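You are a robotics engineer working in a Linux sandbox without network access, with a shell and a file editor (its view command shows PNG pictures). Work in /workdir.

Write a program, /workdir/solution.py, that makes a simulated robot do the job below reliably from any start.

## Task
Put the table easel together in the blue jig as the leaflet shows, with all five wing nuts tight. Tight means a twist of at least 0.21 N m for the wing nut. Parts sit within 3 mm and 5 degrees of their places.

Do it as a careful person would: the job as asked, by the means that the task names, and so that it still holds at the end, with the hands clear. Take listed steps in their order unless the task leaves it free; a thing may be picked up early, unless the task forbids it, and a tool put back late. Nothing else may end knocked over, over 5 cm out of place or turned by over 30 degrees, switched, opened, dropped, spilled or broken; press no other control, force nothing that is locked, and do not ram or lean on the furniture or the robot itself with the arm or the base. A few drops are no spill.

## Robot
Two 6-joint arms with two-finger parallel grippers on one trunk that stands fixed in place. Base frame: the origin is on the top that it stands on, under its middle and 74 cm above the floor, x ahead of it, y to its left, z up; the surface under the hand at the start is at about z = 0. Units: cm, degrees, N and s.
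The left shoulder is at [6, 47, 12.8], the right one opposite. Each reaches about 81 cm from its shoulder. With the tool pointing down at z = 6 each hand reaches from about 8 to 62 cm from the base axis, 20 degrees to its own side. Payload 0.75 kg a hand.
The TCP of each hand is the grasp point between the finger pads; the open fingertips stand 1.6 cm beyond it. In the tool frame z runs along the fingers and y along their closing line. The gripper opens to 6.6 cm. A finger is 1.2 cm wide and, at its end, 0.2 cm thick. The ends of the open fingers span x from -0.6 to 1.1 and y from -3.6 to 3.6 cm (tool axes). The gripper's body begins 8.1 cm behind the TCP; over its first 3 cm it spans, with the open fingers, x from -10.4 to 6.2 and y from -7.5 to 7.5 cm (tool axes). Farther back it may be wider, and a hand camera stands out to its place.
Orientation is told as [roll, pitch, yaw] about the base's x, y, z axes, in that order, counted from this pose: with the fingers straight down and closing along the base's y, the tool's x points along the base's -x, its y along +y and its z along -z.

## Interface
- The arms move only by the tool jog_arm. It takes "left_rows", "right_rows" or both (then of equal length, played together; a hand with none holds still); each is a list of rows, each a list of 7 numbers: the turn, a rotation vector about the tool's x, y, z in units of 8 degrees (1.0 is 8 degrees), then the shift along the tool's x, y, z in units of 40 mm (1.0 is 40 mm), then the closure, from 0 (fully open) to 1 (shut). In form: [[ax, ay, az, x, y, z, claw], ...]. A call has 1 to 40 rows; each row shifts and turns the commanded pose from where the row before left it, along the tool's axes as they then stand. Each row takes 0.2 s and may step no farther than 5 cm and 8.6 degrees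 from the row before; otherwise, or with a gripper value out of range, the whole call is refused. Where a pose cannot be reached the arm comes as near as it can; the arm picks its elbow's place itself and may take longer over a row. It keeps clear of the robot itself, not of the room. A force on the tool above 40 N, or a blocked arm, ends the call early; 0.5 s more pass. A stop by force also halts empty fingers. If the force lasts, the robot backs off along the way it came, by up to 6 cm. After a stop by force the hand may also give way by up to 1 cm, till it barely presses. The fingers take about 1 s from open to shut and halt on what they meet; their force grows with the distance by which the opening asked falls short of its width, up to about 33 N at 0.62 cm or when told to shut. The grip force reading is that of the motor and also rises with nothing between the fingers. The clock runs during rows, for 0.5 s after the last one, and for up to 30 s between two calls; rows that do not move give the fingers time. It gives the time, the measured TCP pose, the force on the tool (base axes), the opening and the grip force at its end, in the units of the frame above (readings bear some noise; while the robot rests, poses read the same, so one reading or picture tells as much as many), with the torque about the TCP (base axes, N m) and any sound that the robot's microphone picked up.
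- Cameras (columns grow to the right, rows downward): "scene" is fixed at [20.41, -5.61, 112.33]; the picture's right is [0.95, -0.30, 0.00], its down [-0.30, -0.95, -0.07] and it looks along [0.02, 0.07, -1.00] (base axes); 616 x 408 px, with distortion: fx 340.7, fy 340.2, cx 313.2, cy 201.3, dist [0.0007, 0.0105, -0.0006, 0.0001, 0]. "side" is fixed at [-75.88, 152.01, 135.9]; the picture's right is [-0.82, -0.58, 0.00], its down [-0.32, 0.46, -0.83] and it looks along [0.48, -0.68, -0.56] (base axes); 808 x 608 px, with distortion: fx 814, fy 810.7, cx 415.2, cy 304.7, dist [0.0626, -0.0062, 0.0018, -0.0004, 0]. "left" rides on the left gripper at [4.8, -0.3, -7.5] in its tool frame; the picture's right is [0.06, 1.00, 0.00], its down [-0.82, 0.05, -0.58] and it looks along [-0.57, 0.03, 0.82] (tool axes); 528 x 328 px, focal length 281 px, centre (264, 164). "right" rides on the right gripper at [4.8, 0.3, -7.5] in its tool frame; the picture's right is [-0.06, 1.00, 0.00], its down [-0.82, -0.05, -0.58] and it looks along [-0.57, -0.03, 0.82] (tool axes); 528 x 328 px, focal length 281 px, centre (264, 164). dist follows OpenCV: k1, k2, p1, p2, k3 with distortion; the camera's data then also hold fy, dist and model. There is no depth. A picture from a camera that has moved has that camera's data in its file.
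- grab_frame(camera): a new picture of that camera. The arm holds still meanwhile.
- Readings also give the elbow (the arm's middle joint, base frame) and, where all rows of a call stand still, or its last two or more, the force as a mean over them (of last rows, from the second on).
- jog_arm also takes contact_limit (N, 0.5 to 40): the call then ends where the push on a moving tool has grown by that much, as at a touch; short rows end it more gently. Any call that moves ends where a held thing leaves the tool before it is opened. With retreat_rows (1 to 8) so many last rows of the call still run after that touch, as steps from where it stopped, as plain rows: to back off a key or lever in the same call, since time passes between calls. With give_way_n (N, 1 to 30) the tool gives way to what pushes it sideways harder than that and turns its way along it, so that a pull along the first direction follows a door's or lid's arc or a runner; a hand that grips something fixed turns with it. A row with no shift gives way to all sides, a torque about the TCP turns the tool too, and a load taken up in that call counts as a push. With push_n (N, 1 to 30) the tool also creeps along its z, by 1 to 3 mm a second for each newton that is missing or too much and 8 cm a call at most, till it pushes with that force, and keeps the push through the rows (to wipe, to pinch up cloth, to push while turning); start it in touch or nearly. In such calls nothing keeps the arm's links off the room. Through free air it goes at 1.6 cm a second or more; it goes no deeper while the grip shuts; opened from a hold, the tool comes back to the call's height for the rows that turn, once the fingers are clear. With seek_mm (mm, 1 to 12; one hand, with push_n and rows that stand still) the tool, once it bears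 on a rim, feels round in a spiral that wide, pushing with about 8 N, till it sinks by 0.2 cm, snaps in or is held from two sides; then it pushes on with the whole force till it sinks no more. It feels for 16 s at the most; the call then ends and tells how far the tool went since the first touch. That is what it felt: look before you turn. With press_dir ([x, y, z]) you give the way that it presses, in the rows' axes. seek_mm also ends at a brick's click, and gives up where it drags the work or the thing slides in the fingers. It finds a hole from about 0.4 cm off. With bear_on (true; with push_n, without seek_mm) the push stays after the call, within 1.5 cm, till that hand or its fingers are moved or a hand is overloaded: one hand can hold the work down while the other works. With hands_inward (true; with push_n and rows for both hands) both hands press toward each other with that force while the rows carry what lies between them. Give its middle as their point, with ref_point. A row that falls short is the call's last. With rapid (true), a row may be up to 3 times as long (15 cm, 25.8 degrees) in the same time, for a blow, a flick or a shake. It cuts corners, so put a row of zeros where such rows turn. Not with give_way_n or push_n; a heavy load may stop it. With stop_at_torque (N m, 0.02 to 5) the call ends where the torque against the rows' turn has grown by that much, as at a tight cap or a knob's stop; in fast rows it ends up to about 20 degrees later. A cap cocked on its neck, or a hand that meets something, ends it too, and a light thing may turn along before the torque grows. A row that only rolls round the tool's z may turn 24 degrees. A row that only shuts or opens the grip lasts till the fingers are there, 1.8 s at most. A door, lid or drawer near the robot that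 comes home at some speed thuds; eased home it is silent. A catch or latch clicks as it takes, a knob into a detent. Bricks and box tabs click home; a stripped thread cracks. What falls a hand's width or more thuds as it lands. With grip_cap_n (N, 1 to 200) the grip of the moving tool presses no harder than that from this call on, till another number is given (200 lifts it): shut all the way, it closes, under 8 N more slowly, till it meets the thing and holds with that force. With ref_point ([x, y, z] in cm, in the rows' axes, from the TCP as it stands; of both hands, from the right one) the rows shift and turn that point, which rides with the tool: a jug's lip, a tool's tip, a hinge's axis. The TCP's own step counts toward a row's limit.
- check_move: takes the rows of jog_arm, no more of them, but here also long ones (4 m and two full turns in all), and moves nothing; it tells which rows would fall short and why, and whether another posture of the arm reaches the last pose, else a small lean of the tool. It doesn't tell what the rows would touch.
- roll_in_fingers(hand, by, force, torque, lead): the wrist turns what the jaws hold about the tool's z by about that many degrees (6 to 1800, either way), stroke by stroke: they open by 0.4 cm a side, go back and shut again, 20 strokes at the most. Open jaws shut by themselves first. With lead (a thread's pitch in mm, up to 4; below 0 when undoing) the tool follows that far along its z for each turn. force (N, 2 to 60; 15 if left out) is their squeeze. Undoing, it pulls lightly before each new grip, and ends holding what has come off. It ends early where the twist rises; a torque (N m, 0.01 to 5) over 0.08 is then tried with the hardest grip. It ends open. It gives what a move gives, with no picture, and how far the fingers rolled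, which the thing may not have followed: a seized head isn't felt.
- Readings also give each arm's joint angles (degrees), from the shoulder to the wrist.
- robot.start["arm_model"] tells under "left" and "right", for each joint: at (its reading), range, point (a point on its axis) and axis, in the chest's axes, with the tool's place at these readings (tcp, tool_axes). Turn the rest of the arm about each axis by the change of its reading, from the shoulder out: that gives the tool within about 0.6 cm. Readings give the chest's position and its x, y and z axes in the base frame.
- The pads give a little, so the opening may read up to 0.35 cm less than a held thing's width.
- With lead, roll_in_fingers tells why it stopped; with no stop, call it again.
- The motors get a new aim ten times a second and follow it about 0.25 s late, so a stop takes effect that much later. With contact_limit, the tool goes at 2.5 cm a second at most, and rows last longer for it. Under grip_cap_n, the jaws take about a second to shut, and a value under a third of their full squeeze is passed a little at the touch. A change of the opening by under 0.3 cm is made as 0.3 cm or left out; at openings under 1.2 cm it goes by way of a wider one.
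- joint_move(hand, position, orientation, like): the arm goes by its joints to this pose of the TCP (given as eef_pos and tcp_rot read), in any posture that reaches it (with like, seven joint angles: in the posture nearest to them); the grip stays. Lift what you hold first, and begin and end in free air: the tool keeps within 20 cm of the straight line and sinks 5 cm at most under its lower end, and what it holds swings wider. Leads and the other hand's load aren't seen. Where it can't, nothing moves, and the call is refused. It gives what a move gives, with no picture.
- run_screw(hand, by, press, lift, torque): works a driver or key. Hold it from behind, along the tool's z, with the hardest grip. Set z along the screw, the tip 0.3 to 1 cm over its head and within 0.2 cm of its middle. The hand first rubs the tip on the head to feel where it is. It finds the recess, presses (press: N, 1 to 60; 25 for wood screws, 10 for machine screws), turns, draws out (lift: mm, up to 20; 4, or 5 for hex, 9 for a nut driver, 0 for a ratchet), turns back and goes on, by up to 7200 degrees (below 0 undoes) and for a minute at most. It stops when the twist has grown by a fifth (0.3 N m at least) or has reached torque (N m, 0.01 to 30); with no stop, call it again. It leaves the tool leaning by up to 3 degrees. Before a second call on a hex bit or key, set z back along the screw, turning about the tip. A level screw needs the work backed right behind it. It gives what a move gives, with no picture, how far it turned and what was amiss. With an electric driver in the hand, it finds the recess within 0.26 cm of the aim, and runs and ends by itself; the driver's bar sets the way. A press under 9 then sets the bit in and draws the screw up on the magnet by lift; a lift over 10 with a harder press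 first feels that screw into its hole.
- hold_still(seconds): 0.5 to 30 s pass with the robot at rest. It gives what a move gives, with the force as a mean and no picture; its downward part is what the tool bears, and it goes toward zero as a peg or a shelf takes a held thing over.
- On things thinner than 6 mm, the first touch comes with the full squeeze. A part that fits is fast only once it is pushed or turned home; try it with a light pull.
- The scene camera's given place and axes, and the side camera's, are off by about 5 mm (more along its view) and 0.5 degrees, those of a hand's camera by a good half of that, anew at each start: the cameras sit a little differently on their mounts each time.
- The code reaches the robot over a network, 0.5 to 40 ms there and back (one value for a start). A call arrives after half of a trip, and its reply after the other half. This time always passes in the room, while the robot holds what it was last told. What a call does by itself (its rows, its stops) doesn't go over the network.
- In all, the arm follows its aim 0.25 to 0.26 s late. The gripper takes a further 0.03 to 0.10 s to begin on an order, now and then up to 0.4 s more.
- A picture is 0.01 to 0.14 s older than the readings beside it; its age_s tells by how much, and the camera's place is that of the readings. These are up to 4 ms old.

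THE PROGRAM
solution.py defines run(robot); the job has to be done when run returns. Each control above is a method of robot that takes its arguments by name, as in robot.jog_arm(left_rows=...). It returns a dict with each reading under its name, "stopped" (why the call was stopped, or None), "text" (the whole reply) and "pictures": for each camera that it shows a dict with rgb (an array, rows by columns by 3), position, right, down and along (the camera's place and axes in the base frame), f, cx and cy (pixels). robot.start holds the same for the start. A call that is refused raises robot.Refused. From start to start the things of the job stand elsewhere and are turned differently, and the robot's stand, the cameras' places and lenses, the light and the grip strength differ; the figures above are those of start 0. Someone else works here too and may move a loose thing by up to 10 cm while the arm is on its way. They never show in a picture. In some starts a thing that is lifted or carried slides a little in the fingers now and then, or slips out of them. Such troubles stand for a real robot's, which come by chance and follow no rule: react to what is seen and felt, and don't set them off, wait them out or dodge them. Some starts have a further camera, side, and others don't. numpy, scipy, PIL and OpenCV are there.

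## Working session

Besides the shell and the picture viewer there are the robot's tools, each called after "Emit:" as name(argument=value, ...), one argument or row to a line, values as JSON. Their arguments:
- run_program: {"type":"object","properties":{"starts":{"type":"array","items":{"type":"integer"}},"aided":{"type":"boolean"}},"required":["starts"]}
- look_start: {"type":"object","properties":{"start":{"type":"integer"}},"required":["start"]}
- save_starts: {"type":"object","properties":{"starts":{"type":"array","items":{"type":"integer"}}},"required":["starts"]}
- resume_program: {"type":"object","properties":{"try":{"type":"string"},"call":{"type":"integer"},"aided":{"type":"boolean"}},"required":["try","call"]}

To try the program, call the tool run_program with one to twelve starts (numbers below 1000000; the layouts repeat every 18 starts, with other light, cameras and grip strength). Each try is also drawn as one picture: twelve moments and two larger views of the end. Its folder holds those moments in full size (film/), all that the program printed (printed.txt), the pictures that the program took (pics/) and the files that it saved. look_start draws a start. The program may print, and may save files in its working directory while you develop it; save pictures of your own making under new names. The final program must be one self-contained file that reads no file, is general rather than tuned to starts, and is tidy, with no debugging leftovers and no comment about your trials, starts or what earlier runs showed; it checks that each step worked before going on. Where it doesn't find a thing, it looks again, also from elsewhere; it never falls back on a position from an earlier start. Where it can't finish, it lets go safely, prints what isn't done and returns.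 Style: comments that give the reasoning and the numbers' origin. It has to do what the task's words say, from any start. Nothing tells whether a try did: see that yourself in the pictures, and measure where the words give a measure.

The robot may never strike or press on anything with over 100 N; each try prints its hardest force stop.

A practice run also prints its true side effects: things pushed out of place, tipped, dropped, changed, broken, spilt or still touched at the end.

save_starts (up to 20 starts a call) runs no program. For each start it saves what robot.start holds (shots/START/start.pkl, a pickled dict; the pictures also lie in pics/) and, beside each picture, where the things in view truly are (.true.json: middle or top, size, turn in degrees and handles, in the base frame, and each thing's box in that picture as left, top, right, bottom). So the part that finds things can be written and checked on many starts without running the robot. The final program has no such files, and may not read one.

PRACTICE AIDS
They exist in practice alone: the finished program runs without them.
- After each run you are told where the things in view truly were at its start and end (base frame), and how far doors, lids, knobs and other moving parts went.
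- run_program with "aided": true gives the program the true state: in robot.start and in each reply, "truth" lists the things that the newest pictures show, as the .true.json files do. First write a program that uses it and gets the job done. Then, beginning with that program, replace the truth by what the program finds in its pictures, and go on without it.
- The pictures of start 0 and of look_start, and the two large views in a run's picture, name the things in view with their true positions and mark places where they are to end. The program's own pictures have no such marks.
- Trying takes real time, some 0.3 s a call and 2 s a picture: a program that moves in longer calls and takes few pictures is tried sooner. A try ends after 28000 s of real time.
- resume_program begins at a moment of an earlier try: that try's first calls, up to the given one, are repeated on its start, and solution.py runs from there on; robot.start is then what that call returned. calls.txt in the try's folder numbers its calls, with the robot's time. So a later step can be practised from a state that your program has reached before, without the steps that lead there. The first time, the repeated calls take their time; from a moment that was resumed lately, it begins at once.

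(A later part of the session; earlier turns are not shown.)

```bash
cd /workdir && ls -la . src dev runs 2>/dev/null | head -120 && wc -l src/* && cat src/10_space.py src/20_shapes.py
```

```text
.:
total 100
drwxr-xr-x  9 agent agent  4096 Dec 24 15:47 .
drwxr-xr-x 22 root  root   4096 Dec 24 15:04 ..
drwxr-xr-x  2 agent agent  4096 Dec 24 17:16 dev
drwxr-xr-x  2 agent agent  4096 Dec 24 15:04 pics
drwxr-xr-x 35 agent agent  4096 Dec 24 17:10 runs
drwxr-xr-x 20 agent agent  4096 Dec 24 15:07 shots
-rw-r--r--  1 agent agent 59998 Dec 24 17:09 solution.py
drwxr-xr-x  2 agent agent  4096 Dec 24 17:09 src
drwxr-xr-x  3 agent agent  4096 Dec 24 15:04 start0
drwxr-xr-x  2 agent agent  4096 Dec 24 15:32 v

dev:
total 1212
drwxr-xr-x 2 agent agent   4096 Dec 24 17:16 .
drwxr-xr-x 9 agent agent   4096 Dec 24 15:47 ..
-rw-r--r-- 1 agent agent    766 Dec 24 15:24 G.pkl
-rw-r--r-- 1 agent agent    766 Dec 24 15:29 G2.pkl
-rw-r--r-- 1 agent agent   1542 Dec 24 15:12 arm0.py
-rw-r--r-- 1 agent agent   1565 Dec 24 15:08 base0.py
-rw-r--r-- 1 agent agent    492 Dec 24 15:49 build.py
-rw-r--r-- 1 agent agent   7210 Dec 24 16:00 cal.pkl
-rw-r--r-- 1 agent agent   6116 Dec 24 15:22 cams4.pkl
-rw-r--r-- 1 agent agent 968994 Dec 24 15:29 cams5.pkl
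-rw-r--r-- 1 agent agent   1185 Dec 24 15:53 collect.py
-rw-r--r-- 1 agent agent  58746 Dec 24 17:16 core.py
-rw-r--r-- 1 agent agent    607 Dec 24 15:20 crop.py
-rw-r--r-- 1 agent agent   4692 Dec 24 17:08 d.py
-rw-r--r-- 1 agent agent   1457 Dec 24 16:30 dry.py
-rw-r--r-- 1 agent agent    252 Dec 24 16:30 e1.py
-rw-r--r-- 1 agent agent   1362 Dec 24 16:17 e2.py
-rw-r--r-- 1 agent agent   1493 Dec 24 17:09 e3.py
-rw-r--r-- 1 agent agent   3450 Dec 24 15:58 fing.pkl
-rw-r--r-- 1 agent agent   6453 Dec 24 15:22 fit.py
-rw-r--r-- 1 agent agent   3305 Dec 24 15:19 geo.py
-rw-r--r-- 1 agent agent   3420 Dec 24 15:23 geofit.py
-rw-r--r-- 1 agent agent   1312 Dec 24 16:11 id.py
-rw-r--r-- 1 agent agent    447 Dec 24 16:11 id2.py
-rw-r--r-- 1 agent agent   1448 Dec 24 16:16 id3.py
-rw-r--r-- 1 agent agent   2143 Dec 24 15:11 kin.py
-rw-r--r-- 1 agent agent    806 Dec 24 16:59 logw.py
-rw-r--r-- 1 agent agent    681 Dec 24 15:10 mont.py
-rw-r--r-- 1 agent agent   5278 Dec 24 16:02 off.py
-rw-r--r-- 1 agent agent   4051 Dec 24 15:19 par.py
-rw-r--r-- 1 agent agent    710 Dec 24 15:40 plot.py
-rw-r--r-- 1 agent agent   1005 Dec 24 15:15 rl.py
-rw-r--r-- 1 agent agent   1268 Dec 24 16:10 sv.py
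-rw-r--r-- 1 agent agent    730 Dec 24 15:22 t1.py
-rw-r--r-- 1 agent agent    428 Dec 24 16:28 t10.py
-rw-r--r-- 1 agent agent    746 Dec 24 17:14 t11.py
-rw-r--r-- 1 agent agent   1737 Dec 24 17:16 t12.py
-rw-r--r-- 1 agent agent    457 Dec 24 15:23 t2.py
-rw-r--r-- 1 agent agent    427 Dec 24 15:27 t3.py
-rw-r--r-- 1 agent agent    368 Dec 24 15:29 t3b.py
-rw-r--r-- 1 agent agent   2067 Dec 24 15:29 t4.py
-rw-r--r-- 1 agent agent   3092 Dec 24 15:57 t5.py
-rw-r--r-- 1 agent agent    784 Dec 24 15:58 t6.py
-rw-r--r-- 1 agent agent   1116 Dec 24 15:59 t7.py
-rw-r--r-- 1 agent agent   1274 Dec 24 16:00 t8.py
-rw-r--r-- 1 agent agent   1685 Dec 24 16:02 t9.py
-rw-r--r-- 1 agent agent   2685 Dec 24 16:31 truth7.pkl
-rw-r--r-- 1 agent agent   1045 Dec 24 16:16 vw.py

runs:
total 140
drwxr-xr-x 35 agent agent 4096 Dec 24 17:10 .
drwxr-xr-x  9 agent agent 4096 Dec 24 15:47 ..
drwxr-xr-x  4 agent agent 4096 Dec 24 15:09 002_start1
drwxr-xr-x  3 agent agent 4096 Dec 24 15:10 003_start11
drwxr-xr-x  4 agent agent 4096 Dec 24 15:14 004_start11
drwxr-xr-x  4 agent agent 4096 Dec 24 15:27 005_start13
drwxr-xr-x  4 agent agent 4096 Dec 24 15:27 005_start26
drwxr-xr-x  4 agent agent 4096 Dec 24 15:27 005_start8
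drwxr-xr-x  4 agent agent 4096 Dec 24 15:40 006_start11
drwxr-xr-x  4 agent agent 4096 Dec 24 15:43 007_start11
drwxr-xr-x  4 agent agent 4096 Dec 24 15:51 008_start7
drwxr-xr-x  4 agent agent 4096 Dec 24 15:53 009_start7
drwxr-xr-x  4 agent agent 4096 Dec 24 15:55 010_start104
drwxr-xr-x  4 agent agent 4096 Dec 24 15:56 010_start123
drwxr-xr-x  4 agent agent 4096 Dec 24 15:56 010_start143
drwxr-xr-x  4 agent agent 4096 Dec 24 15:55 010_start146
drwxr-xr-x  4 agent agent 4096 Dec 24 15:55 010_start18
drwxr-xr-x  4 agent agent 4096 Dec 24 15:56 010_start40
drwxr-xr-x  4 agent agent 4096 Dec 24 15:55 010_start60
drwxr-xr-x  4 agent agent 4096 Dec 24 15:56 010_start81
drwxr-xr-x  4 agent agent 4096 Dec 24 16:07 011_start1
drwxr-xr-x  4 agent agent 4096 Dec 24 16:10 011_start11
drwxr-xr-x  4 agent agent 4096 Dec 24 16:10 011_start2
drwxr-xr-x  4 agent agent 4096 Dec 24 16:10 011_start4
drwxr-xr-x  4 agent agent 4096 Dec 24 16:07 011_start9
drwxr-xr-x  4 agent agent 4096 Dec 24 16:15 012_start11
drwxr-xr-x  4 agent agent 4096 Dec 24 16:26 013_start11
drwxr-xr-x  4 agent agent 4096 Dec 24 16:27 013_start9
drwxr-xr-x  4 agent agent 4096 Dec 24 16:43 014_start11
drwxr-xr-x  4 agent agent 4096 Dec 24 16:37 014_start2
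drwxr-xr-x  4 agent agent 4096 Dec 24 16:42 014_start4
drwxr-xr-x  4 agent agent 4096 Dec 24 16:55 014_start9
drwxr-xr-x  4 agent agent 4096 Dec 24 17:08 015_start11
drwxr-xr-x  4 agent agent 4096 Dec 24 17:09 016_start11
drwxr-xr-x  4 agent agent 4096 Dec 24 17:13 017_start11

src:
total 76
drwxr-xr-x 2 agent agent  4096 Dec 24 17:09 .
drwxr-xr-x 9 agent agent  4096 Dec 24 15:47 ..
-rw-r--r-- 1 agent agent  3600 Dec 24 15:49 10_space.py
-rw-r--r-- 1 agent agent  9953 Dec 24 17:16 20_shapes.py
-rw-r--r-- 1 agent agent  9666 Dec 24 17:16 30_sight.py
-rw-r--r-- 1 agent agent  7253 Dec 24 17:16 35_find.py
-rw-r--r-- 1 agent agent 12343 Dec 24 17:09 40_arm.py
-rw-r--r-- 1 agent agent 15931 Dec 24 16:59 50_job.py
  107 src/10_space.py
  201 src/20_shapes.py
  173 src/30_sight.py
  138 src/35_find.py
  242 src/40_arm.py
  310 src/50_job.py
 1171 total
import cv2
import numpy as np
from scipy.optimize import least_squares
from scipy.spatial import ConvexHull

# ------------------------------------------------------------------ poses
# A pose is a 4 x 4 matrix; lengths are in cm, angles in radians.

X, Y, Z = np.eye(3)
DEG = np.pi / 180


def turn(v):
    """The rotation matrix of a rotation vector."""
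    return cv2.Rodrigues(np.asarray(v, float))[0]


def turn_of(R):
    """The rotation vector of a rotation matrix."""
    v = np.array([R[2, 1] - R[1, 2], R[0, 2] - R[2, 0], R[1, 0] - R[0, 1]]) / 2
    cos = (np.trace(R[:3, :3]) - 1) / 2
    if cos < -0.9:
        return cv2.Rodrigues(np.ascontiguousarray(R[:3, :3]))[0].ravel()
    return v / np.sinc(np.arctan2(norm(v), cos) / np.pi)


def norm(v):
    return np.linalg.norm(v, axis=-1)


def unit(v):
    return v / (norm(v)[..., None] + 1e-12)


def pose(p=(0, 0, 0), R=np.eye(3)):
    T = np.eye(4)
    T[:3, :3], T[:3, 3] = R, p
    return T


def level(x, y, z, yaw=0.0):
    return pose((x, y, z), turn(Z * yaw))


def inv(T):
    return pose(-T[:3, :3].T @ T[:3, 3], T[:3, :3].T)


def app(T, points):
    return np.asarray(points) @ T[:3, :3].T + T[:3, 3]


def moved(T, step, pivot=None):
    """T shifted by step[:3] and turned by step[3:] about a pivot (its origin if none)."""
    pivot = T[:3, 3] if pivot is None else pivot
    R = turn(step[3:]) if len(step) > 3 else np.eye(3)
    return pose(R @ (T[:3, 3] - pivot) + pivot + step[:3], R @ T[:3, :3])


def gap(A, B):
    """The step that moved() needs to take pose B to pose A."""
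    return np.r_[A[:3, 3] - B[:3, 3], turn_of(A[:3, :3] @ B[:3, :3].T)]


def heading(v):
    return np.arctan2(v[1], v[0])


# ------------------------------------------------------------------ kinematics
# Link lengths and joint ranges are those of robot.start["arm_model"]. Joint
# angles are counted alike on both arms here, the elbow's from square.

DOWN = np.diag([-1.0, 1.0, -1.0])        # the tool's axes at roll, pitch, yaw = 0
FLANGE = turn(Y * -90 * DEG) @ DOWN
SHOULDER = {"left": np.array([6, 47, 12.8]), "right": np.array([6, -47, 12.8])}
UPPER_ARM, FOREARM, HAND = np.array([6.0, 0, 30]), 30.0, 19.975
LOWEST = np.array([-175, -104, -65, -120, 12, -175]) * DEG
HIGHEST = np.array([175, 70, 88, 120, 126, 175]) * DEG


def elbow_of(side, q):
    return SHOULDER[side] + turn(Z * q[0]) @ turn(Y * q[1]) @ UPPER_ARM


def tool_of(side, q):
    fore = turn(Z * q[0]) @ turn(Y * (q[1] + q[2]))
    hand = fore @ turn(X * q[3]) @ turn(Y * q[4]) @ turn(X * q[5])
    return pose(elbow_of(side, q) + fore[:, 0] * FOREARM + hand[:, 0] * HAND, hand @ FLANGE)


def joints_of(side, T):
    """Joint angles, elbow up. Out of reach the elbow comes out straight, beyond its range."""
    hand = T[:3, :3] @ FLANGE.T
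    wrist = T[:3, 3] - hand[:, 0] * HAND - SHOULDER[side]
    upper = norm(UPPER_ARM)
    bend = np.arccos(np.clip((wrist @ wrist - upper ** 2 - FOREARM ** 2) / (2 * upper * FOREARM), -1, 1))
    rise = np.arctan2(wrist[2], norm(wrist[:2])) + np.arctan2(FOREARM * np.sin(bend), upper + FOREARM * np.cos(bend))
    shoulder = np.arctan2(UPPER_ARM[2], UPPER_ARM[0]) - rise
    M = (turn(Z * heading(wrist)) @ turn(Y * (bend - rise))).T @ hand
    return np.array([heading(wrist), shoulder, bend - rise - shoulder, np.arctan2(M[1, 0], -M[2, 0]),
                     np.arccos(np.clip(M[0, 0], -1, 1)), np.arctan2(M[0, 1], M[0, 2])])


def hanging(yaw, lean=(0, 0, 0)):
    """Tool axes with the fingers down and the camera looking toward yaw, then leant by a rotation vector."""
    return turn(lean) @ turn(Z * yaw) @ DOWN


# ------------------------------------------------------------------ shapes
# Every thing is a set of convex solids, each of one material. Sizes were
# measured by fitting these models to hand-camera pictures from many sides.

TABLE, WOOD, BLUE, GREY, BLACK, BRASS, STEEL, HOLE = range(8)
COLOURS = [(105, 115, 92), (205, 160, 105), (75, 100, 130), (95, 85, 85),
           (40, 38, 38), (150, 105, 30), (140, 140, 140), (45, 30, 20)]


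class Solid:
    """A convex solid: its faces as planes, and points along its edges.

    An edge point is a row of place, tangent, the two faces' normals, and a
    flag for the shallow edges of round things, which show only in outline."""

    def __init__(self, corners, material, step=0.35):
        corners = np.array(corners, float)
        hull = ConvexHull(corners)
        self.material = material
        self.corners = corners[hull.vertices]
        self.middle = self.corners.mean(0)
        self.radius = norm(self.corners - self.middle).max()
        self.planes = hull.equations[np.unique(np.round(hull.equations, 4) + 0.0, axis=0, return_index=True)[1]]
        edges = []
        for face, (ends, neighbours) in enumerate(zip(hull.simplices, hull.neighbors)):
            for k, other in enumerate(neighbours):
                n1, n2 = hull.equations[face, :3], hull.equations[other, :3]
                if other > face and n1 @ n2 < 0.9999:
                    a, b = corners[ends[k - 1]], corners[ends[k - 2]]
                    n = max(1, round(norm(b - a) / step))
                    edges += [[*(a + (b - a) * (i + 0.5) / n), *unit(b - a), *n1, *n2, n1 @ n2 > 0.9]
                              for i in range(n)]
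        self.edges = np.array(edges, float)

    def depth_along(self, eye, rays):
        """Where each ray from the eye enters the solid; infinite for those that miss."""
        slope = rays @ self.planes[:, :3].T
        t = -(self.planes[:, :3] @ eye + self.planes[:, 3]) / np.where(slope == 0, 1e-9, slope)
        enter, leave = np.where(slope < 0, t, 0).max(1), np.where(slope >= 0, t, np.inf).min(1)
        return np.where(leave - enter > 0.03, enter, np.inf)

    def distance(self, points):
        """How far outside the solid the points lie (a little short of it off edges); negative inside."""
        return (points @ self.planes[:, :3].T + self.planes[:, 3]).max(-1)


class Shape:
    """Solids, and round holes given as (x, z of the mouth, radius, +1 or -1 as it faces up or down)."""

    def __init__(self, solids, holes=()):
        self.solids = solids
        a = np.arange(12) * 30 * DEG
        c, s, o = np.cos(a), np.sin(a), np.zeros(12)
        rims = [np.stack([x + r * c, r * s, z + o, -s, c, o, o, o, up + o, o, o, up + o, o], 1)
                for x, z, r, up in holes]
        self.edges = np.vstack([solid.edges for solid in solids] + rims)
        self.owner = np.concatenate([np.full(len(solid.edges), k) for k, solid in enumerate(solids)]
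                                    + [np.full(12, -1)] * len(rims))
        self.material = np.array([solid.material for solid in solids] + [HOLE])[self.owner]
        self.corners = np.vstack([solid.corners for solid in solids])
        self.middle = (self.corners.min(0) + self.corners.max(0)) / 2
        self.radius = norm(self.corners - self.middle).max()


def box(xs, ys, zs):
    return [(x, y, z) for x in xs for y in ys for z in zs]


def disc(x, z, r, n=16):
    return [(x + r * np.cos(a), r * np.sin(a), z) for a in np.arange(n) * 2 * np.pi / n]


def peg(x, foot, length, r, material=STEEL):
    top = foot + length
    return Solid(disc(x, foot, r) + disc(x, top - 0.1, r) + disc(x, top, r - 0.1), material)


def through(x, thickness, r):
    return [(x, thickness, r, 1), (x, 0, r, -1)]


# The jig's x runs from the ledge's seat to the head rail's; the origin is
# under the middle of its plate.
PLATE, RISER = 1.6, 3.8              # heights of the two seats
LEDGE_X, HEAD_X = -9.0, 9.0
LEDGE_HEIGHT, RAIL_HEIGHT = 3.4, 1.2
LEDGE_STUD, HEAD_STUD = 9.2, 6.0     # the outer studs' distance from the middle
STUD, LONG_STUD, DOWEL = 1.9, 2.5, 1.0
SLAT, LEAF = 1.1, 0.15               # thickness of legs and mast, and of the prop's brass leaf
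BOARD, STAND = 1.1, (9, -6, 1.9)      # the boards' thickness; the top of the washer's stand on the rail board
OPEN = 6.6


def jig_shape():
    def guide(xs, ys, z):
        xs, ys = sorted(xs), sorted(ys)
        return Solid(box(xs, ys, (z, z + 0.7))
                     + box((xs[0] + 0.2, xs[1] - 0.2), (ys[0] + 0.2, ys[1] - 0.2), (z + 0.9,)), WOOD)

    solids = [Solid(box((-15, 15), (-13.5, 13.5), (0.15, PLATE)), BLUE, 0.6),
              Solid(box((HEAD_X - 2.4, HEAD_X + 2.4), (-9.5, 9.5), (PLATE, RISER)), WOOD)]
    for x, z, half_width, half_length in ((HEAD_X, RISER, 1.14, 8.1), (LEDGE_X, PLATE, 1.04, 11.08)):
        for s in (1, -1):
            cheek = s * (half_length - 3.55), s * (half_length - 0.55)
            solids += [guide((x + t * half_width, x + t * (half_width + 1.12)), cheek, z) for t in (1, -1)]
            solids.append(guide((x - 1.2, x + 1.2), (s * half_length, s * (half_length + 1.12)), z))
    return Shape(solids)


NUT_BODY, WING_TIP = 0.68, (1.6, 1.22)      # the body's height and radius; a wing's outermost point


def nut_shape():
    wing = [(0.43, 0.79), (0.72, 0.15), (1.45, 0.7), WING_TIP, (1.48, 1.75), (0.93, 1.76)]
    solids = [Solid(disc(0, 0, NUT_BODY, 20) + disc(0, NUT_BODY, NUT_BODY, 20), BRASS, 0.2)]
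    solids += [Solid([(s * x, y, z) for x, z in wing for y in (-0.12, 0.12)], BRASS, 0.2) for s in (1, -1)]
    return Shape(solids, through(0, NUT_BODY, 0.23))


TIP, TIP_X = 1.67, 0.33              # a fingertip's edge lies this far along the tool's z; its middle, along x
FINGERTIP = box((TIP_X - 0.48, TIP_X + 0.48), (0.01, 0.25), (TIP,))


def paired(pieces, opening):
    return [Solid([(x, s * (opening / 2 + y), z) for x, y, z in piece], BLACK, 0.15) for piece in pieces for s in (1, -1)]


def finger_shape(opening):
    """Both fingers in the tool frame, as far as they hide the picture: a tapering blade and a round knuckle."""
    blade = FINGERTIP + box((2.04,), (0.6, 3.0), (-4.5,)) + box((-2.95, 1.0), (0.78, 3.6), (-6,))
    knuckle = [(x, y, z) for y in (0.65, 2.6) for x, z in
               ((1.9, -3.9), (2.4, -4.3), (2.6, -4.8), (2.6, -5.4), (2.3, -5.8), (1.5, -6.6), (1.0, -4.3), (0, -7))]
    return Shape(paired((blade, knuckle), opening))


def blade_points(opening):
    """Points on the lowest 5 cm of both fingers, for checking what they would touch."""
    tip, root = np.array(FINGERTIP), np.array(box((-1.95, 1.79), (0.51, 2.44), (-3.27,)))
    rings = np.concatenate([tip + share * (root - tip) for share in (0, 0.1, 0.2, 0.35, 0.5, 0.75, 1)]).reshape(-1, 2, 2, 3)
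    points = np.concatenate([rings[:, 0] + share * (rings[:, 1] - rings[:, 0]) for share in (0, 0.25, 0.5, 0.75, 1)]).reshape(-1, 3)
    points = points + Y * opening / 2
    return np.vstack([points, points * (1, -1, 1)])


def blade_outline():
    """The straight part of the open fingers' outline, which shows where the camera sits on the hand."""
    solids = paired([FINGERTIP + box((-1.95, 1.79), (0.51, 2.44), (-3.27,))], OPEN)
    for solid in solids:
        solid.edges = solid.edges[solid.edges[:, 2] > -2.2]
        solid.edges[:, 12] = 1
    return Shape(solids)


# Rails run along their own x, studs up. Slats have their origin under the
# hole that goes on the head rail, and reach along -x to the ledge.
LEG_HOLE, MAST_HOLE = -18.28, -18.0
SHAPES = {
    "jig": jig_shape(),
    "head rail": Shape([Solid(box((-8, 8), (-1.1, 1.1), (0, RAIL_HEIGHT)), WOOD), peg(0, RAIL_HEIGHT, LONG_STUD, 0.25)]
                       + [peg(x, RAIL_HEIGHT, STUD, 0.25) for x in (-HEAD_STUD, HEAD_STUD)]),
    "ledge": Shape([Solid(box((-11, 11), (-1, 1), (0, LEDGE_HEIGHT)), WOOD), peg(0, LEDGE_HEIGHT, DOWEL, 0.28, WOOD)]
                   + [peg(x, LEDGE_HEIGHT, STUD, 0.25) for x in (-LEDGE_STUD, LEDGE_STUD)]),
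    "leg": Shape([Solid(box((-23.0, 2.13), (-1, 1), (0, SLAT)), WOOD), Solid(box((-23.97, -23.0), (-1, 1), (0, SLAT)), BLACK)],
                 through(0, SLAT, 0.31) + through(LEG_HOLE, SLAT, 0.31)),
    "mast": Shape([Solid(box((-19.36, 5.2), (-1.1, 1.1), (0, SLAT)), WOOD),
                   Solid(box((5.2, 5.8), (-1.1, 1.1), (0, SLAT)) + box((6.94,), (-0.3, 0.3), (0.2, 0.9)), BRASS)],
                  through(0, SLAT, 0.31) + through(MAST_HOLE, SLAT, 0.31)),
    "prop": Shape([Solid(box((-22.2, -3.15), (-0.9, 0.9), (0, 1.0)), WOOD),
                   Solid(box((-23.1, -22.2), (-0.9, 0.9), (0, 1.0)), BLACK),
                   Solid(box((-3.0, 1.03), (-1, 1), (0, LEAF)), BRASS)], through(0, LEAF, 0.31)),
    "washer": Shape([Solid(disc(0, 0, 0.9, 24) + disc(0, 0.3, 0.9, 24), STEEL, 0.2)], through(0, 0.3, 0.3)),
    "nut": nut_shape(),
    "rail board": Shape([Solid(box((-14, 14), (-11.5, 11.5), (0, BOARD)), GREY, 0.6)]
                        + [Solid(box((7.5, 10.5), (y - 0.15, y + 0.15), (BOARD, STAND[2])), WOOD) for y in (-6.45, -5.55)]),
    "leg board": Shape([Solid(box((-15.5, 15.5), (-11.5, 11.5), (0, BOARD)), GREY, 0.6)]),
}


class Thing:
    def __init__(self, kind, T, shape=None):
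        self.kind, self.T, self.shape = kind, T, shape or SHAPES[kind]

    @property
    def middle(self):
        return app(self.T, self.shape.middle)

    @property
    def corners(self):
        return app(self.T, self.shape.corners)

    def distance(self, points):
        own = app(inv(self.T), points)
        return np.min([solid.distance(own) for solid in self.shape.solids], 0)

    def height_over(self, points):
        """The height of its top over each point of the table; 0 where it does not cover the point."""
        eye = app(inv(self.T), Z * 1e4)
        rays = app(inv(self.T), points * (1, 1, 0)) - eye
        return np.maximum(0, 1e4 - np.min([solid.depth_along(eye, rays / 1e4) for solid in self.shape.solids], 0))
```

```bash
cd /workdir && cat src/30_sight.py src/35_find.py
```

```text
# ------------------------------------------------------------------ measuring in pictures

def tones(rgb):
    """Log brightness and two log colour ratios: their steps at an edge change little with light or colour cast."""
    r, g, b = np.moveaxis(np.log(np.asarray(rgb, np.float32) + 12), -1, 0)
    return np.stack([(r + g + b) * 0.117, (r - b) * 0.7, (g - (r + b) / 2) * 1.4], -1)


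def ramp(value, low, high):
    return np.clip((value - low) / (high - low), 0, 1)


TONES = tones(COLOURS)


class View:
    """A hand-camera picture, with the camera's pose T and the mask of what the fingers leave open."""

    def __init__(self, picture, opening):
        self.rgb, self.opening = picture["rgb"], opening
        self.f, self.centre = picture["f"], np.array([picture["cx"], picture["cy"]]) - 0.5
        self.size = np.array(self.rgb.shape[1::-1])
        self.tones = cv2.GaussianBlur(tones(self.rgb), (0, 0), 0.7)
        u, _, v = np.linalg.svd(np.stack([picture["right"], picture["down"], picture["along"]], 1))
        self.T = self.read = pose(picture["position"], u @ v)
        self.open = np.ones(self.rgb.shape[:2], bool)
        self.cast = np.median(self.tones[:100, :, 1])

    def place(self, tool, mount, margin=4):
        self.tool, self.T = tool, tool @ mount
        fingers = self.cover(Thing("fingers", tool, finger_shape(self.opening)))
        self.open = cv2.dilate(fingers, np.ones((2 * margin + 1,) * 2)) == 0

    def warmth(self):
        """How surely each pixel shows wood or brass: redder than the camera's grey (cast), or a glint."""
        return np.maximum(ramp(self.tones[..., 1] - self.cast, 0.05, 0.11), ramp(self.tones[..., 0], 1.86, 1.92))

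    def pixel(self, points):
        own = app(inv(self.T), points)
        return own[..., :2] / np.maximum(own[..., 2:], 0.1) * self.f + self.centre

    def point(self, pixel, z):
        """Where a pixel's ray meets height z."""
        ray = self.T[:3, :3] @ np.r_[(pixel - self.centre) / self.f, 1]
        return self.T[:3, 3] + ray * (z - self.T[2, 3]) / ray[2]

    def shows(self, pixels):
        u, v = np.moveaxis(np.clip(pixels, 0, self.size - 1).astype(int), -1, 0)
        return ((pixels > 3) & (pixels < self.size - 4)).all(-1) & self.open[v, u]

    def cover(self, thing, materials=None):
        """The thing's silhouette as a mask."""
        mask = np.zeros(self.open.shape, np.uint8)
        for solid in thing.shape.solids:
            if materials is None or solid.material in materials:
                outline = np.clip(self.pixel(app(thing.T, solid.corners)), -3000, 3000) * 8
                cv2.fillConvexPoly(mask, cv2.convexHull(outline.astype(np.int32)), 1, shift=3)
        return mask

    def look_up(self, layer, pixels):
        pixels = pixels.astype(np.float32)
        return cv2.remap(layer, pixels[..., 0], pixels[..., 1], cv2.INTER_LINEAR, borderMode=cv2.BORDER_REPLICATE)


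class Outline:
    """The edge points of a thing that a view should show, and the step of tone expected across each."""

    def __init__(self, view, thing, world, every=1):
        self.view, self.thing = view, thing
        shape, eye = thing.shape, view.T[:3, 3]
        edges = shape.edges
        toward = app(inv(thing.T), eye) - edges[:, :3]
        first, second = (toward * edges[:, 6:9]).sum(1) > 0, (toward * edges[:, 9:12]).sum(1) > 0
        rim = first != second
        chosen = np.flatnonzero(np.where(edges[:, 12] > 0, rim, first | second))[::every]
        chosen = chosen[view.shows(view.pixel(app(thing.T, edges[chosen, :3])))]

        # Cast a ray through each point: it tells what hides the point, or else what lies behind it.
        points = app(thing.T, edges[chosen, :3])
        rays = unit(points - eye)
        nearest, behind = np.full(len(chosen), np.inf), np.full(len(chosen), TABLE)
        for other in [thing] + [t for t in world if t is not thing]:
            own_eye, own_rays = app(inv(other.T), eye), rays @ other.T[:3, :3]
            to = other.shape.middle - own_eye
            if not (to @ to - (own_rays @ to) ** 2 < other.shape.radius ** 2).any():
                continue
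            for k, solid in enumerate(other.shape.solids):
                to = solid.middle - own_eye
                near = to @ to - (own_rays @ to) ** 2 < solid.radius ** 2
                near = np.flatnonzero(near & (shape.owner[chosen] != k) if other is thing else near)
                if len(near):
                    depth = solid.depth_along(own_eye, own_rays[near])
                    behind[near[depth < nearest[near]]] = solid.material
                    nearest[near] = np.minimum(depth, nearest[near])

        edges, own, hole = edges[chosen], shape.material[chosen], shape.material[chosen] == HOLE
        outward = np.where(hole[:, None], np.cross(edges[:, 3:6], Z), edges[:, 6:9] + edges[:, 9:12])
        at = view.pixel(points)
        along = view.pixel(app(thing.T, edges[:, :3] + 0.01 * edges[:, 3:6])) - at
        across = unit(along[:, ::-1] * (1, -1))
        out = view.pixel(app(thing.T, edges[:, :3] + 0.01 * outward)) - at
        across *= np.where((out * across).sum(1) < 0, -1, 1)[:, None]
        keep = (nearest > norm(points - eye) - 0.12) & (norm(along) > 0.02)
        step = np.where((rim[chosen] | hole)[:, None], TONES[behind] - TONES[own], 0)
        self.index, self.points, self.across = chosen[keep], edges[keep, :3], across[keep]
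        self.step, self.plain = unit(step[keep]), norm(step[keep]) < 1e-3
        self.mirror = ((own == STEEL) & (behind != WOOD))[keep]      # steel may be brighter or darker than its ground
        self.mark = abs(edges[keep, 3]) < 0.95                       # ends, holes and studs tell long parts apart

    def measure(self, radius):
        """Search across each edge. Gives the misses in pixels, their weights, and their change per cm of shift."""
        view, across = self.view, self.across
        points = app(self.thing.T, self.points)
        offsets = np.arange(-radius - 1.5, radius + 1.51, 0.5)
        line = view.pixel(points)[:, None] + across[:, None] * offsets[:, None]
        profile = sum(view.look_up(view.tones, line + k * across[:, None, ::-1] * (1, -1)) for k in (-1, 0, 1)) / 3
        slope = profile[:, 2:] - profile[:, :-2]
        # Between two faces of one material either may be the brighter.
        strength = np.where(self.plain[:, None], abs(slope[..., 0]), (slope * self.step[:, None]).sum(2))
        strength[self.mirror] = norm(slope[self.mirror])
        before, middle, after, offsets = strength[:, :-2], strength[:, 1:-1], strength[:, 2:], offsets[2:-2]
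        peaks = np.where((middle > before) & (middle >= after), middle * np.exp(-(offsets / radius) ** 2), 0)
        best = np.arange(len(points)), peaks.argmax(1)
        a, b, c = before[best], middle[best], after[best]
        miss = offsets[best[1]] + np.clip((a - c) / (a - 2 * b + c - 1e-9), -1, 1) / 4
        # Grain alone gives steps of about 0.008; clear edges give 0.04 and more.
        weight = np.clip((b - 0.008) / 0.03, 0, 1) * (peaks[best] > 0) * np.where(self.plain, 0.5 * (radius <= 4), 1)
        own = app(inv(view.T), points)
        gradient = np.c_[across, -(across * own[:, :2]).sum(1) / own[:, 2]] / own[:, 2:] * view.f
        return miss, weight, gradient @ view.T[:3, :3].T, points


class Fit:
    """Moves things as one rigid group until their edges lie on those in the pictures.

    pairs lists (view, thing); doubt gives the prior's deviations, three in cm
    and three in degrees, about the first thing's middle and along the given
    axes; radii are the search widths in pixels, round by round. Afterwards
    score is the share of the outline that was found in place, marks the same for
    its telling parts, count the number of its points, and information the
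    inverse covariance of the group's pose."""

    def __init__(self, pairs, world, doubt, radii=(6, 4, 3, 2, 2), axes=np.eye(3), every=1):
        things = list({id(thing): thing for _, thing in pairs}.values())
        frame = np.kron(np.eye(2), axes)
        prior = frame @ np.diag(1 / (np.array(doubt) * [1, 1, 1, DEG, DEG, DEG]) ** 2) @ frame.T
        gone = np.zeros(6)
        self.score, self.marks, self.count, self.information = 0.0, 0.0, 0, prior
        for k, radius in enumerate(radii):
            if k % 2 == 0:
                self.outlines = [Outline(view, thing, world, every) for view, thing in pairs]
                self.outlines = [outline for outline in self.outlines if len(outline.points)]
            if not self.outlines:
                return
            miss, weight, gradient, points = map(np.concatenate, zip(*(o.measure(radius) for o in self.outlines)))
            pivot = things[0].middle
            J = np.hstack([gradient, np.cross(points - pivot, gradient)])
            step = np.zeros(6)
            for _ in range(5):
                # Neighbouring points share their errors, so each counts for a third.
                robust = weight / (1 + ((miss - J @ step) * 4 / radius) ** 2) / 3
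                self.information = prior + (J.T * robust) @ J
                step = np.linalg.solve(self.information, (J.T * robust) @ miss - prior @ gone)
            gone += step
            for thing in things:
                thing.T = moved(thing.T, step, pivot)
        clear = ~np.concatenate([o.plain for o in self.outlines])
        marks = clear & np.concatenate([o.mark for o in self.outlines])
        found = (weight > 0.25) & (abs(miss - J @ step) < 1)
        self.count = clear.sum()
        self.score, self.marks = found[clear].sum() / max(1, self.count), found[marks].sum() / max(1, marks.sum())


# ------------------------------------------------------------------ finding things

class Plan:
    """A top view of part of the table: a grid whose rows go along x and whose columns go along y."""

    def __init__(self, low, high, cell):
        self.low, self.cell = np.array(low, float), cell
        self.grid = np.stack(np.meshgrid(*(np.arange(a, b, cell) for a, b in zip(low, high)), indexing="ij"), -1)

    def at(self, z):
        return np.dstack([self.grid, np.broadcast_to(z, self.grid.shape[:2])])

    def gather(self, view, layer, z):
        """A picture's layer laid out at height z (a number or a map); NaN where the picture does not show it."""
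        pixels = view.pixel(self.at(z))
        return np.where(view.shows(pixels), view.look_up(layer, pixels), np.nan)

    def blend(self, views, layers, z):
        """The mean of the views' layers at height z; NaN where none shows it."""
        maps = np.array([self.gather(view, layer, z) for view, layer in zip(views, layers)])
        count = np.isfinite(maps).sum(0)
        return np.where(count > 0, np.nansum(maps, 0) / np.maximum(count, 1), np.nan)

    def oblongs(self, evidence, length, width, rim, yaws, count):
        """The best places (score, x, y, yaw) for an oblong that has evidence (0 to 1) inside and none in its rim."""
        signed = np.nan_to_num(2 * evidence - 1).astype(np.float32)
        reach = int((np.hypot(length, width) / 2 + 1.5 * rim) / self.cell)
        dx, dy = np.mgrid[-reach:reach + 1, -reach:reach + 1] * self.cell
        scores = []
        for yaw in yaws:
            along, across = abs(dx * np.cos(yaw) + dy * np.sin(yaw)), abs(dy * np.cos(yaw) - dx * np.sin(yaw))
            out = np.maximum(along - length / 2, across - width / 2)
            inner, outer = (out < 0) & (out > -rim), (out > 0) & (out < rim)
            kernel = (inner / inner.sum() - outer / outer.sum()) / 2
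            scores.append(cv2.filter2D(signed, -1, kernel.astype(np.float32), borderType=cv2.BORDER_CONSTANT))
        best, which = np.max(scores, 0), np.argmax(scores, 0)
        places = []
        for _ in range(count):
            cell = np.unravel_index(best.argmax(), best.shape)
            yaw = yaws[which[cell]]
            places.append((best[cell], *self.grid[cell], yaw))
            along, across = np.moveaxis(abs((self.grid - self.grid[cell]) @ turn(Z * yaw)[:2, :2]), -1, 0)
            best[(along < length / 2) & (across < width * 0.75)] = -1
        return places


def find_jig(view):
    """The jig, as the blue plate with the wooden riser, in a view that may still be some degrees off."""
    plan = Plan((0, -35), (62, 28), 0.4)
    blue = plan.gather(view, ramp(-view.tones[..., 1], -0.03, 0.08), PLATE)
    (_, x, y, yaw), = plan.oblongs(blue, 30, 27, 2.5, np.arange(-44, 45, 2) * DEG, 1)
    return Thing("jig", level(x, y, 0, yaw))



def ground(points, things):
    """The height of whatever lies under each point."""
    flat = points.reshape(-1, 3)
    heights = np.zeros(len(flat))
    for thing in things:
        near = norm(flat[:, :2] - thing.middle[:2]) < thing.shape.radius
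        heights[near] = np.maximum(heights[near], thing.height_over(flat[near]))
    return heights.reshape(points.shape[:-1])


def unexplained(view, world):
    """The view's warmth, blanked (NaN) where known wood or brass accounts for it."""
    known = np.max([view.cover(thing, (WOOD, BRASS)) for thing in world], 0)
    return np.where(cv2.dilate(known, np.ones((5, 5))) > 0, np.nan, view.warmth()).astype(np.float32)


def find_board(kind, plan, views, world):
    """A grey board, as an oblong that is less green than the table."""
    greys = [ramp(np.percentile(view.tones[view.open, 2], 85) - view.tones[..., 2], 0.05, 0.1) for view in views]
    size = np.ptp(SHAPES[kind].corners, axis=0)
    evidence = np.where(ground(plan.at(0), world) > 0, np.nan, plan.blend(views, greys, BOARD))
    (_, x, y, yaw), = plan.oblongs(evidence, *size[:2], 2, np.arange(-44, 45, 2) * DEG, 1)
    board = Thing(kind, level(x, y, 0, yaw))
    fit = Fit([(view, board) for view in views], world, (1, 1, 0.05, 0.1, 0.1, 3), (12, 8, 6, 4, 3, 2))
    note("board", board, None, fit, p=board.middle, yaw=heading(board.T[:3, 0]) / DEG)
    return board


# The stretch along x over which a long part shows wood or brass.
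WARM_SPAN = {"ledge": (-11, 11), "head rail": (-8, 8), "leg": (-23, 2.1), "mast": (-19.4, 6.4), "prop": (-22.2, 1)}


def long_guesses(kind, x, y, yaw, world):
    """The ways in which a long part may lie on an oblong found in the plan: either way round, or a rail on its side."""
    low, high = WARM_SPAN[kind]
    rail = low == -high
    floor = np.percentile(ground(app(level(x, y, 0, yaw), np.outer(np.linspace(-8, 8, 9), X)), world), 65)
    for swing, roll in ((0, 0), (0, 90), (180, 90)) if rail else ((0, 0), (180, 0)):
        R = turn(Z * (yaw + swing * DEG)) @ turn(X * roll * DEG)
        body = SHAPES[kind].solids[0].corners @ R.T
        middle = R @ ((low + high) / 2, 0, SHAPES[kind].solids[0].middle[2])
        yield Thing(kind, pose((x - middle[0], y - middle[1], floor - body[:, 2].min()), R))


def fit_long(part, views, world):
    return Fit([(view, part) for view in views], world, (1, 0.7, 0.6, 6, 4, 3), (10, 7, 5, 4, 3, 2), part.T[:3, :3])


def find_long(kinds, plan, views, world, z):
    """Rails and slats of the wanted kinds: warm oblongs at about height z, told apart by how well each model fits."""
    evidence = plan.blend(views, [unexplained(view, world) for view in views], z)
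    rated = []
    for kind in set(kinds):
        low, high = WARM_SPAN[kind]
        for share, *place in plan.oblongs(evidence, high - low, 2.3, 1, np.arange(0, 180, 2) * DEG, len(kinds) + 1):
            for part in long_guesses(kind, *place, world) if share > 0.35 else ():
                fit = fit_long(part, views, world)
                rated.append(((fit.score + fit.marks) / 2, part))
                note("guess", part, None, fit, marks=fit.marks, share=share, p=part.middle, up=part.T[2, 2], yaw=heading(part.T[:3, 0]) / DEG)
    found, wanted = [], list(kinds)
    for rating, part in sorted(rated, key=lambda pair: -pair[0]):
        spine = app(part.T, part.shape.solids[0].middle + np.outer((-5, 0, 5), X))
        if rating > 0.4 and part.kind in wanted and all(np.median(other.distance(spine)) > 0.3 for other in found):
            found.append(part)
            wanted.remove(part.kind)
    return found


def find_lumps(plan, views, world):
    """The middles of small warm patches that no known thing explains: wing nuts, for all one can tell from afar."""
    floor = ground(plan.at(0), world)
    evidence = plan.blend(views, [unexplained(view, world) for view in views], floor + 0.5)
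    smooth = cv2.GaussianBlur(np.nan_to_num(evidence).astype(np.float32), (0, 0), 0.7 / plan.cell)
    surround = cv2.GaussianBlur(smooth, (0, 0), 2 / plan.cell)
    peak = smooth - surround
    lumps = []
    while peak.max() > 0.1:
        cell = np.unravel_index(peak.argmax(), peak.shape)
        if surround[cell] < 0.27:
            lumps.append((peak[cell], np.r_[plan.grid[cell], floor[cell] + 0.6], surround[cell]))
        peak[norm(plan.grid - plan.grid[cell]) < 2.3] = 0
    return lumps
```

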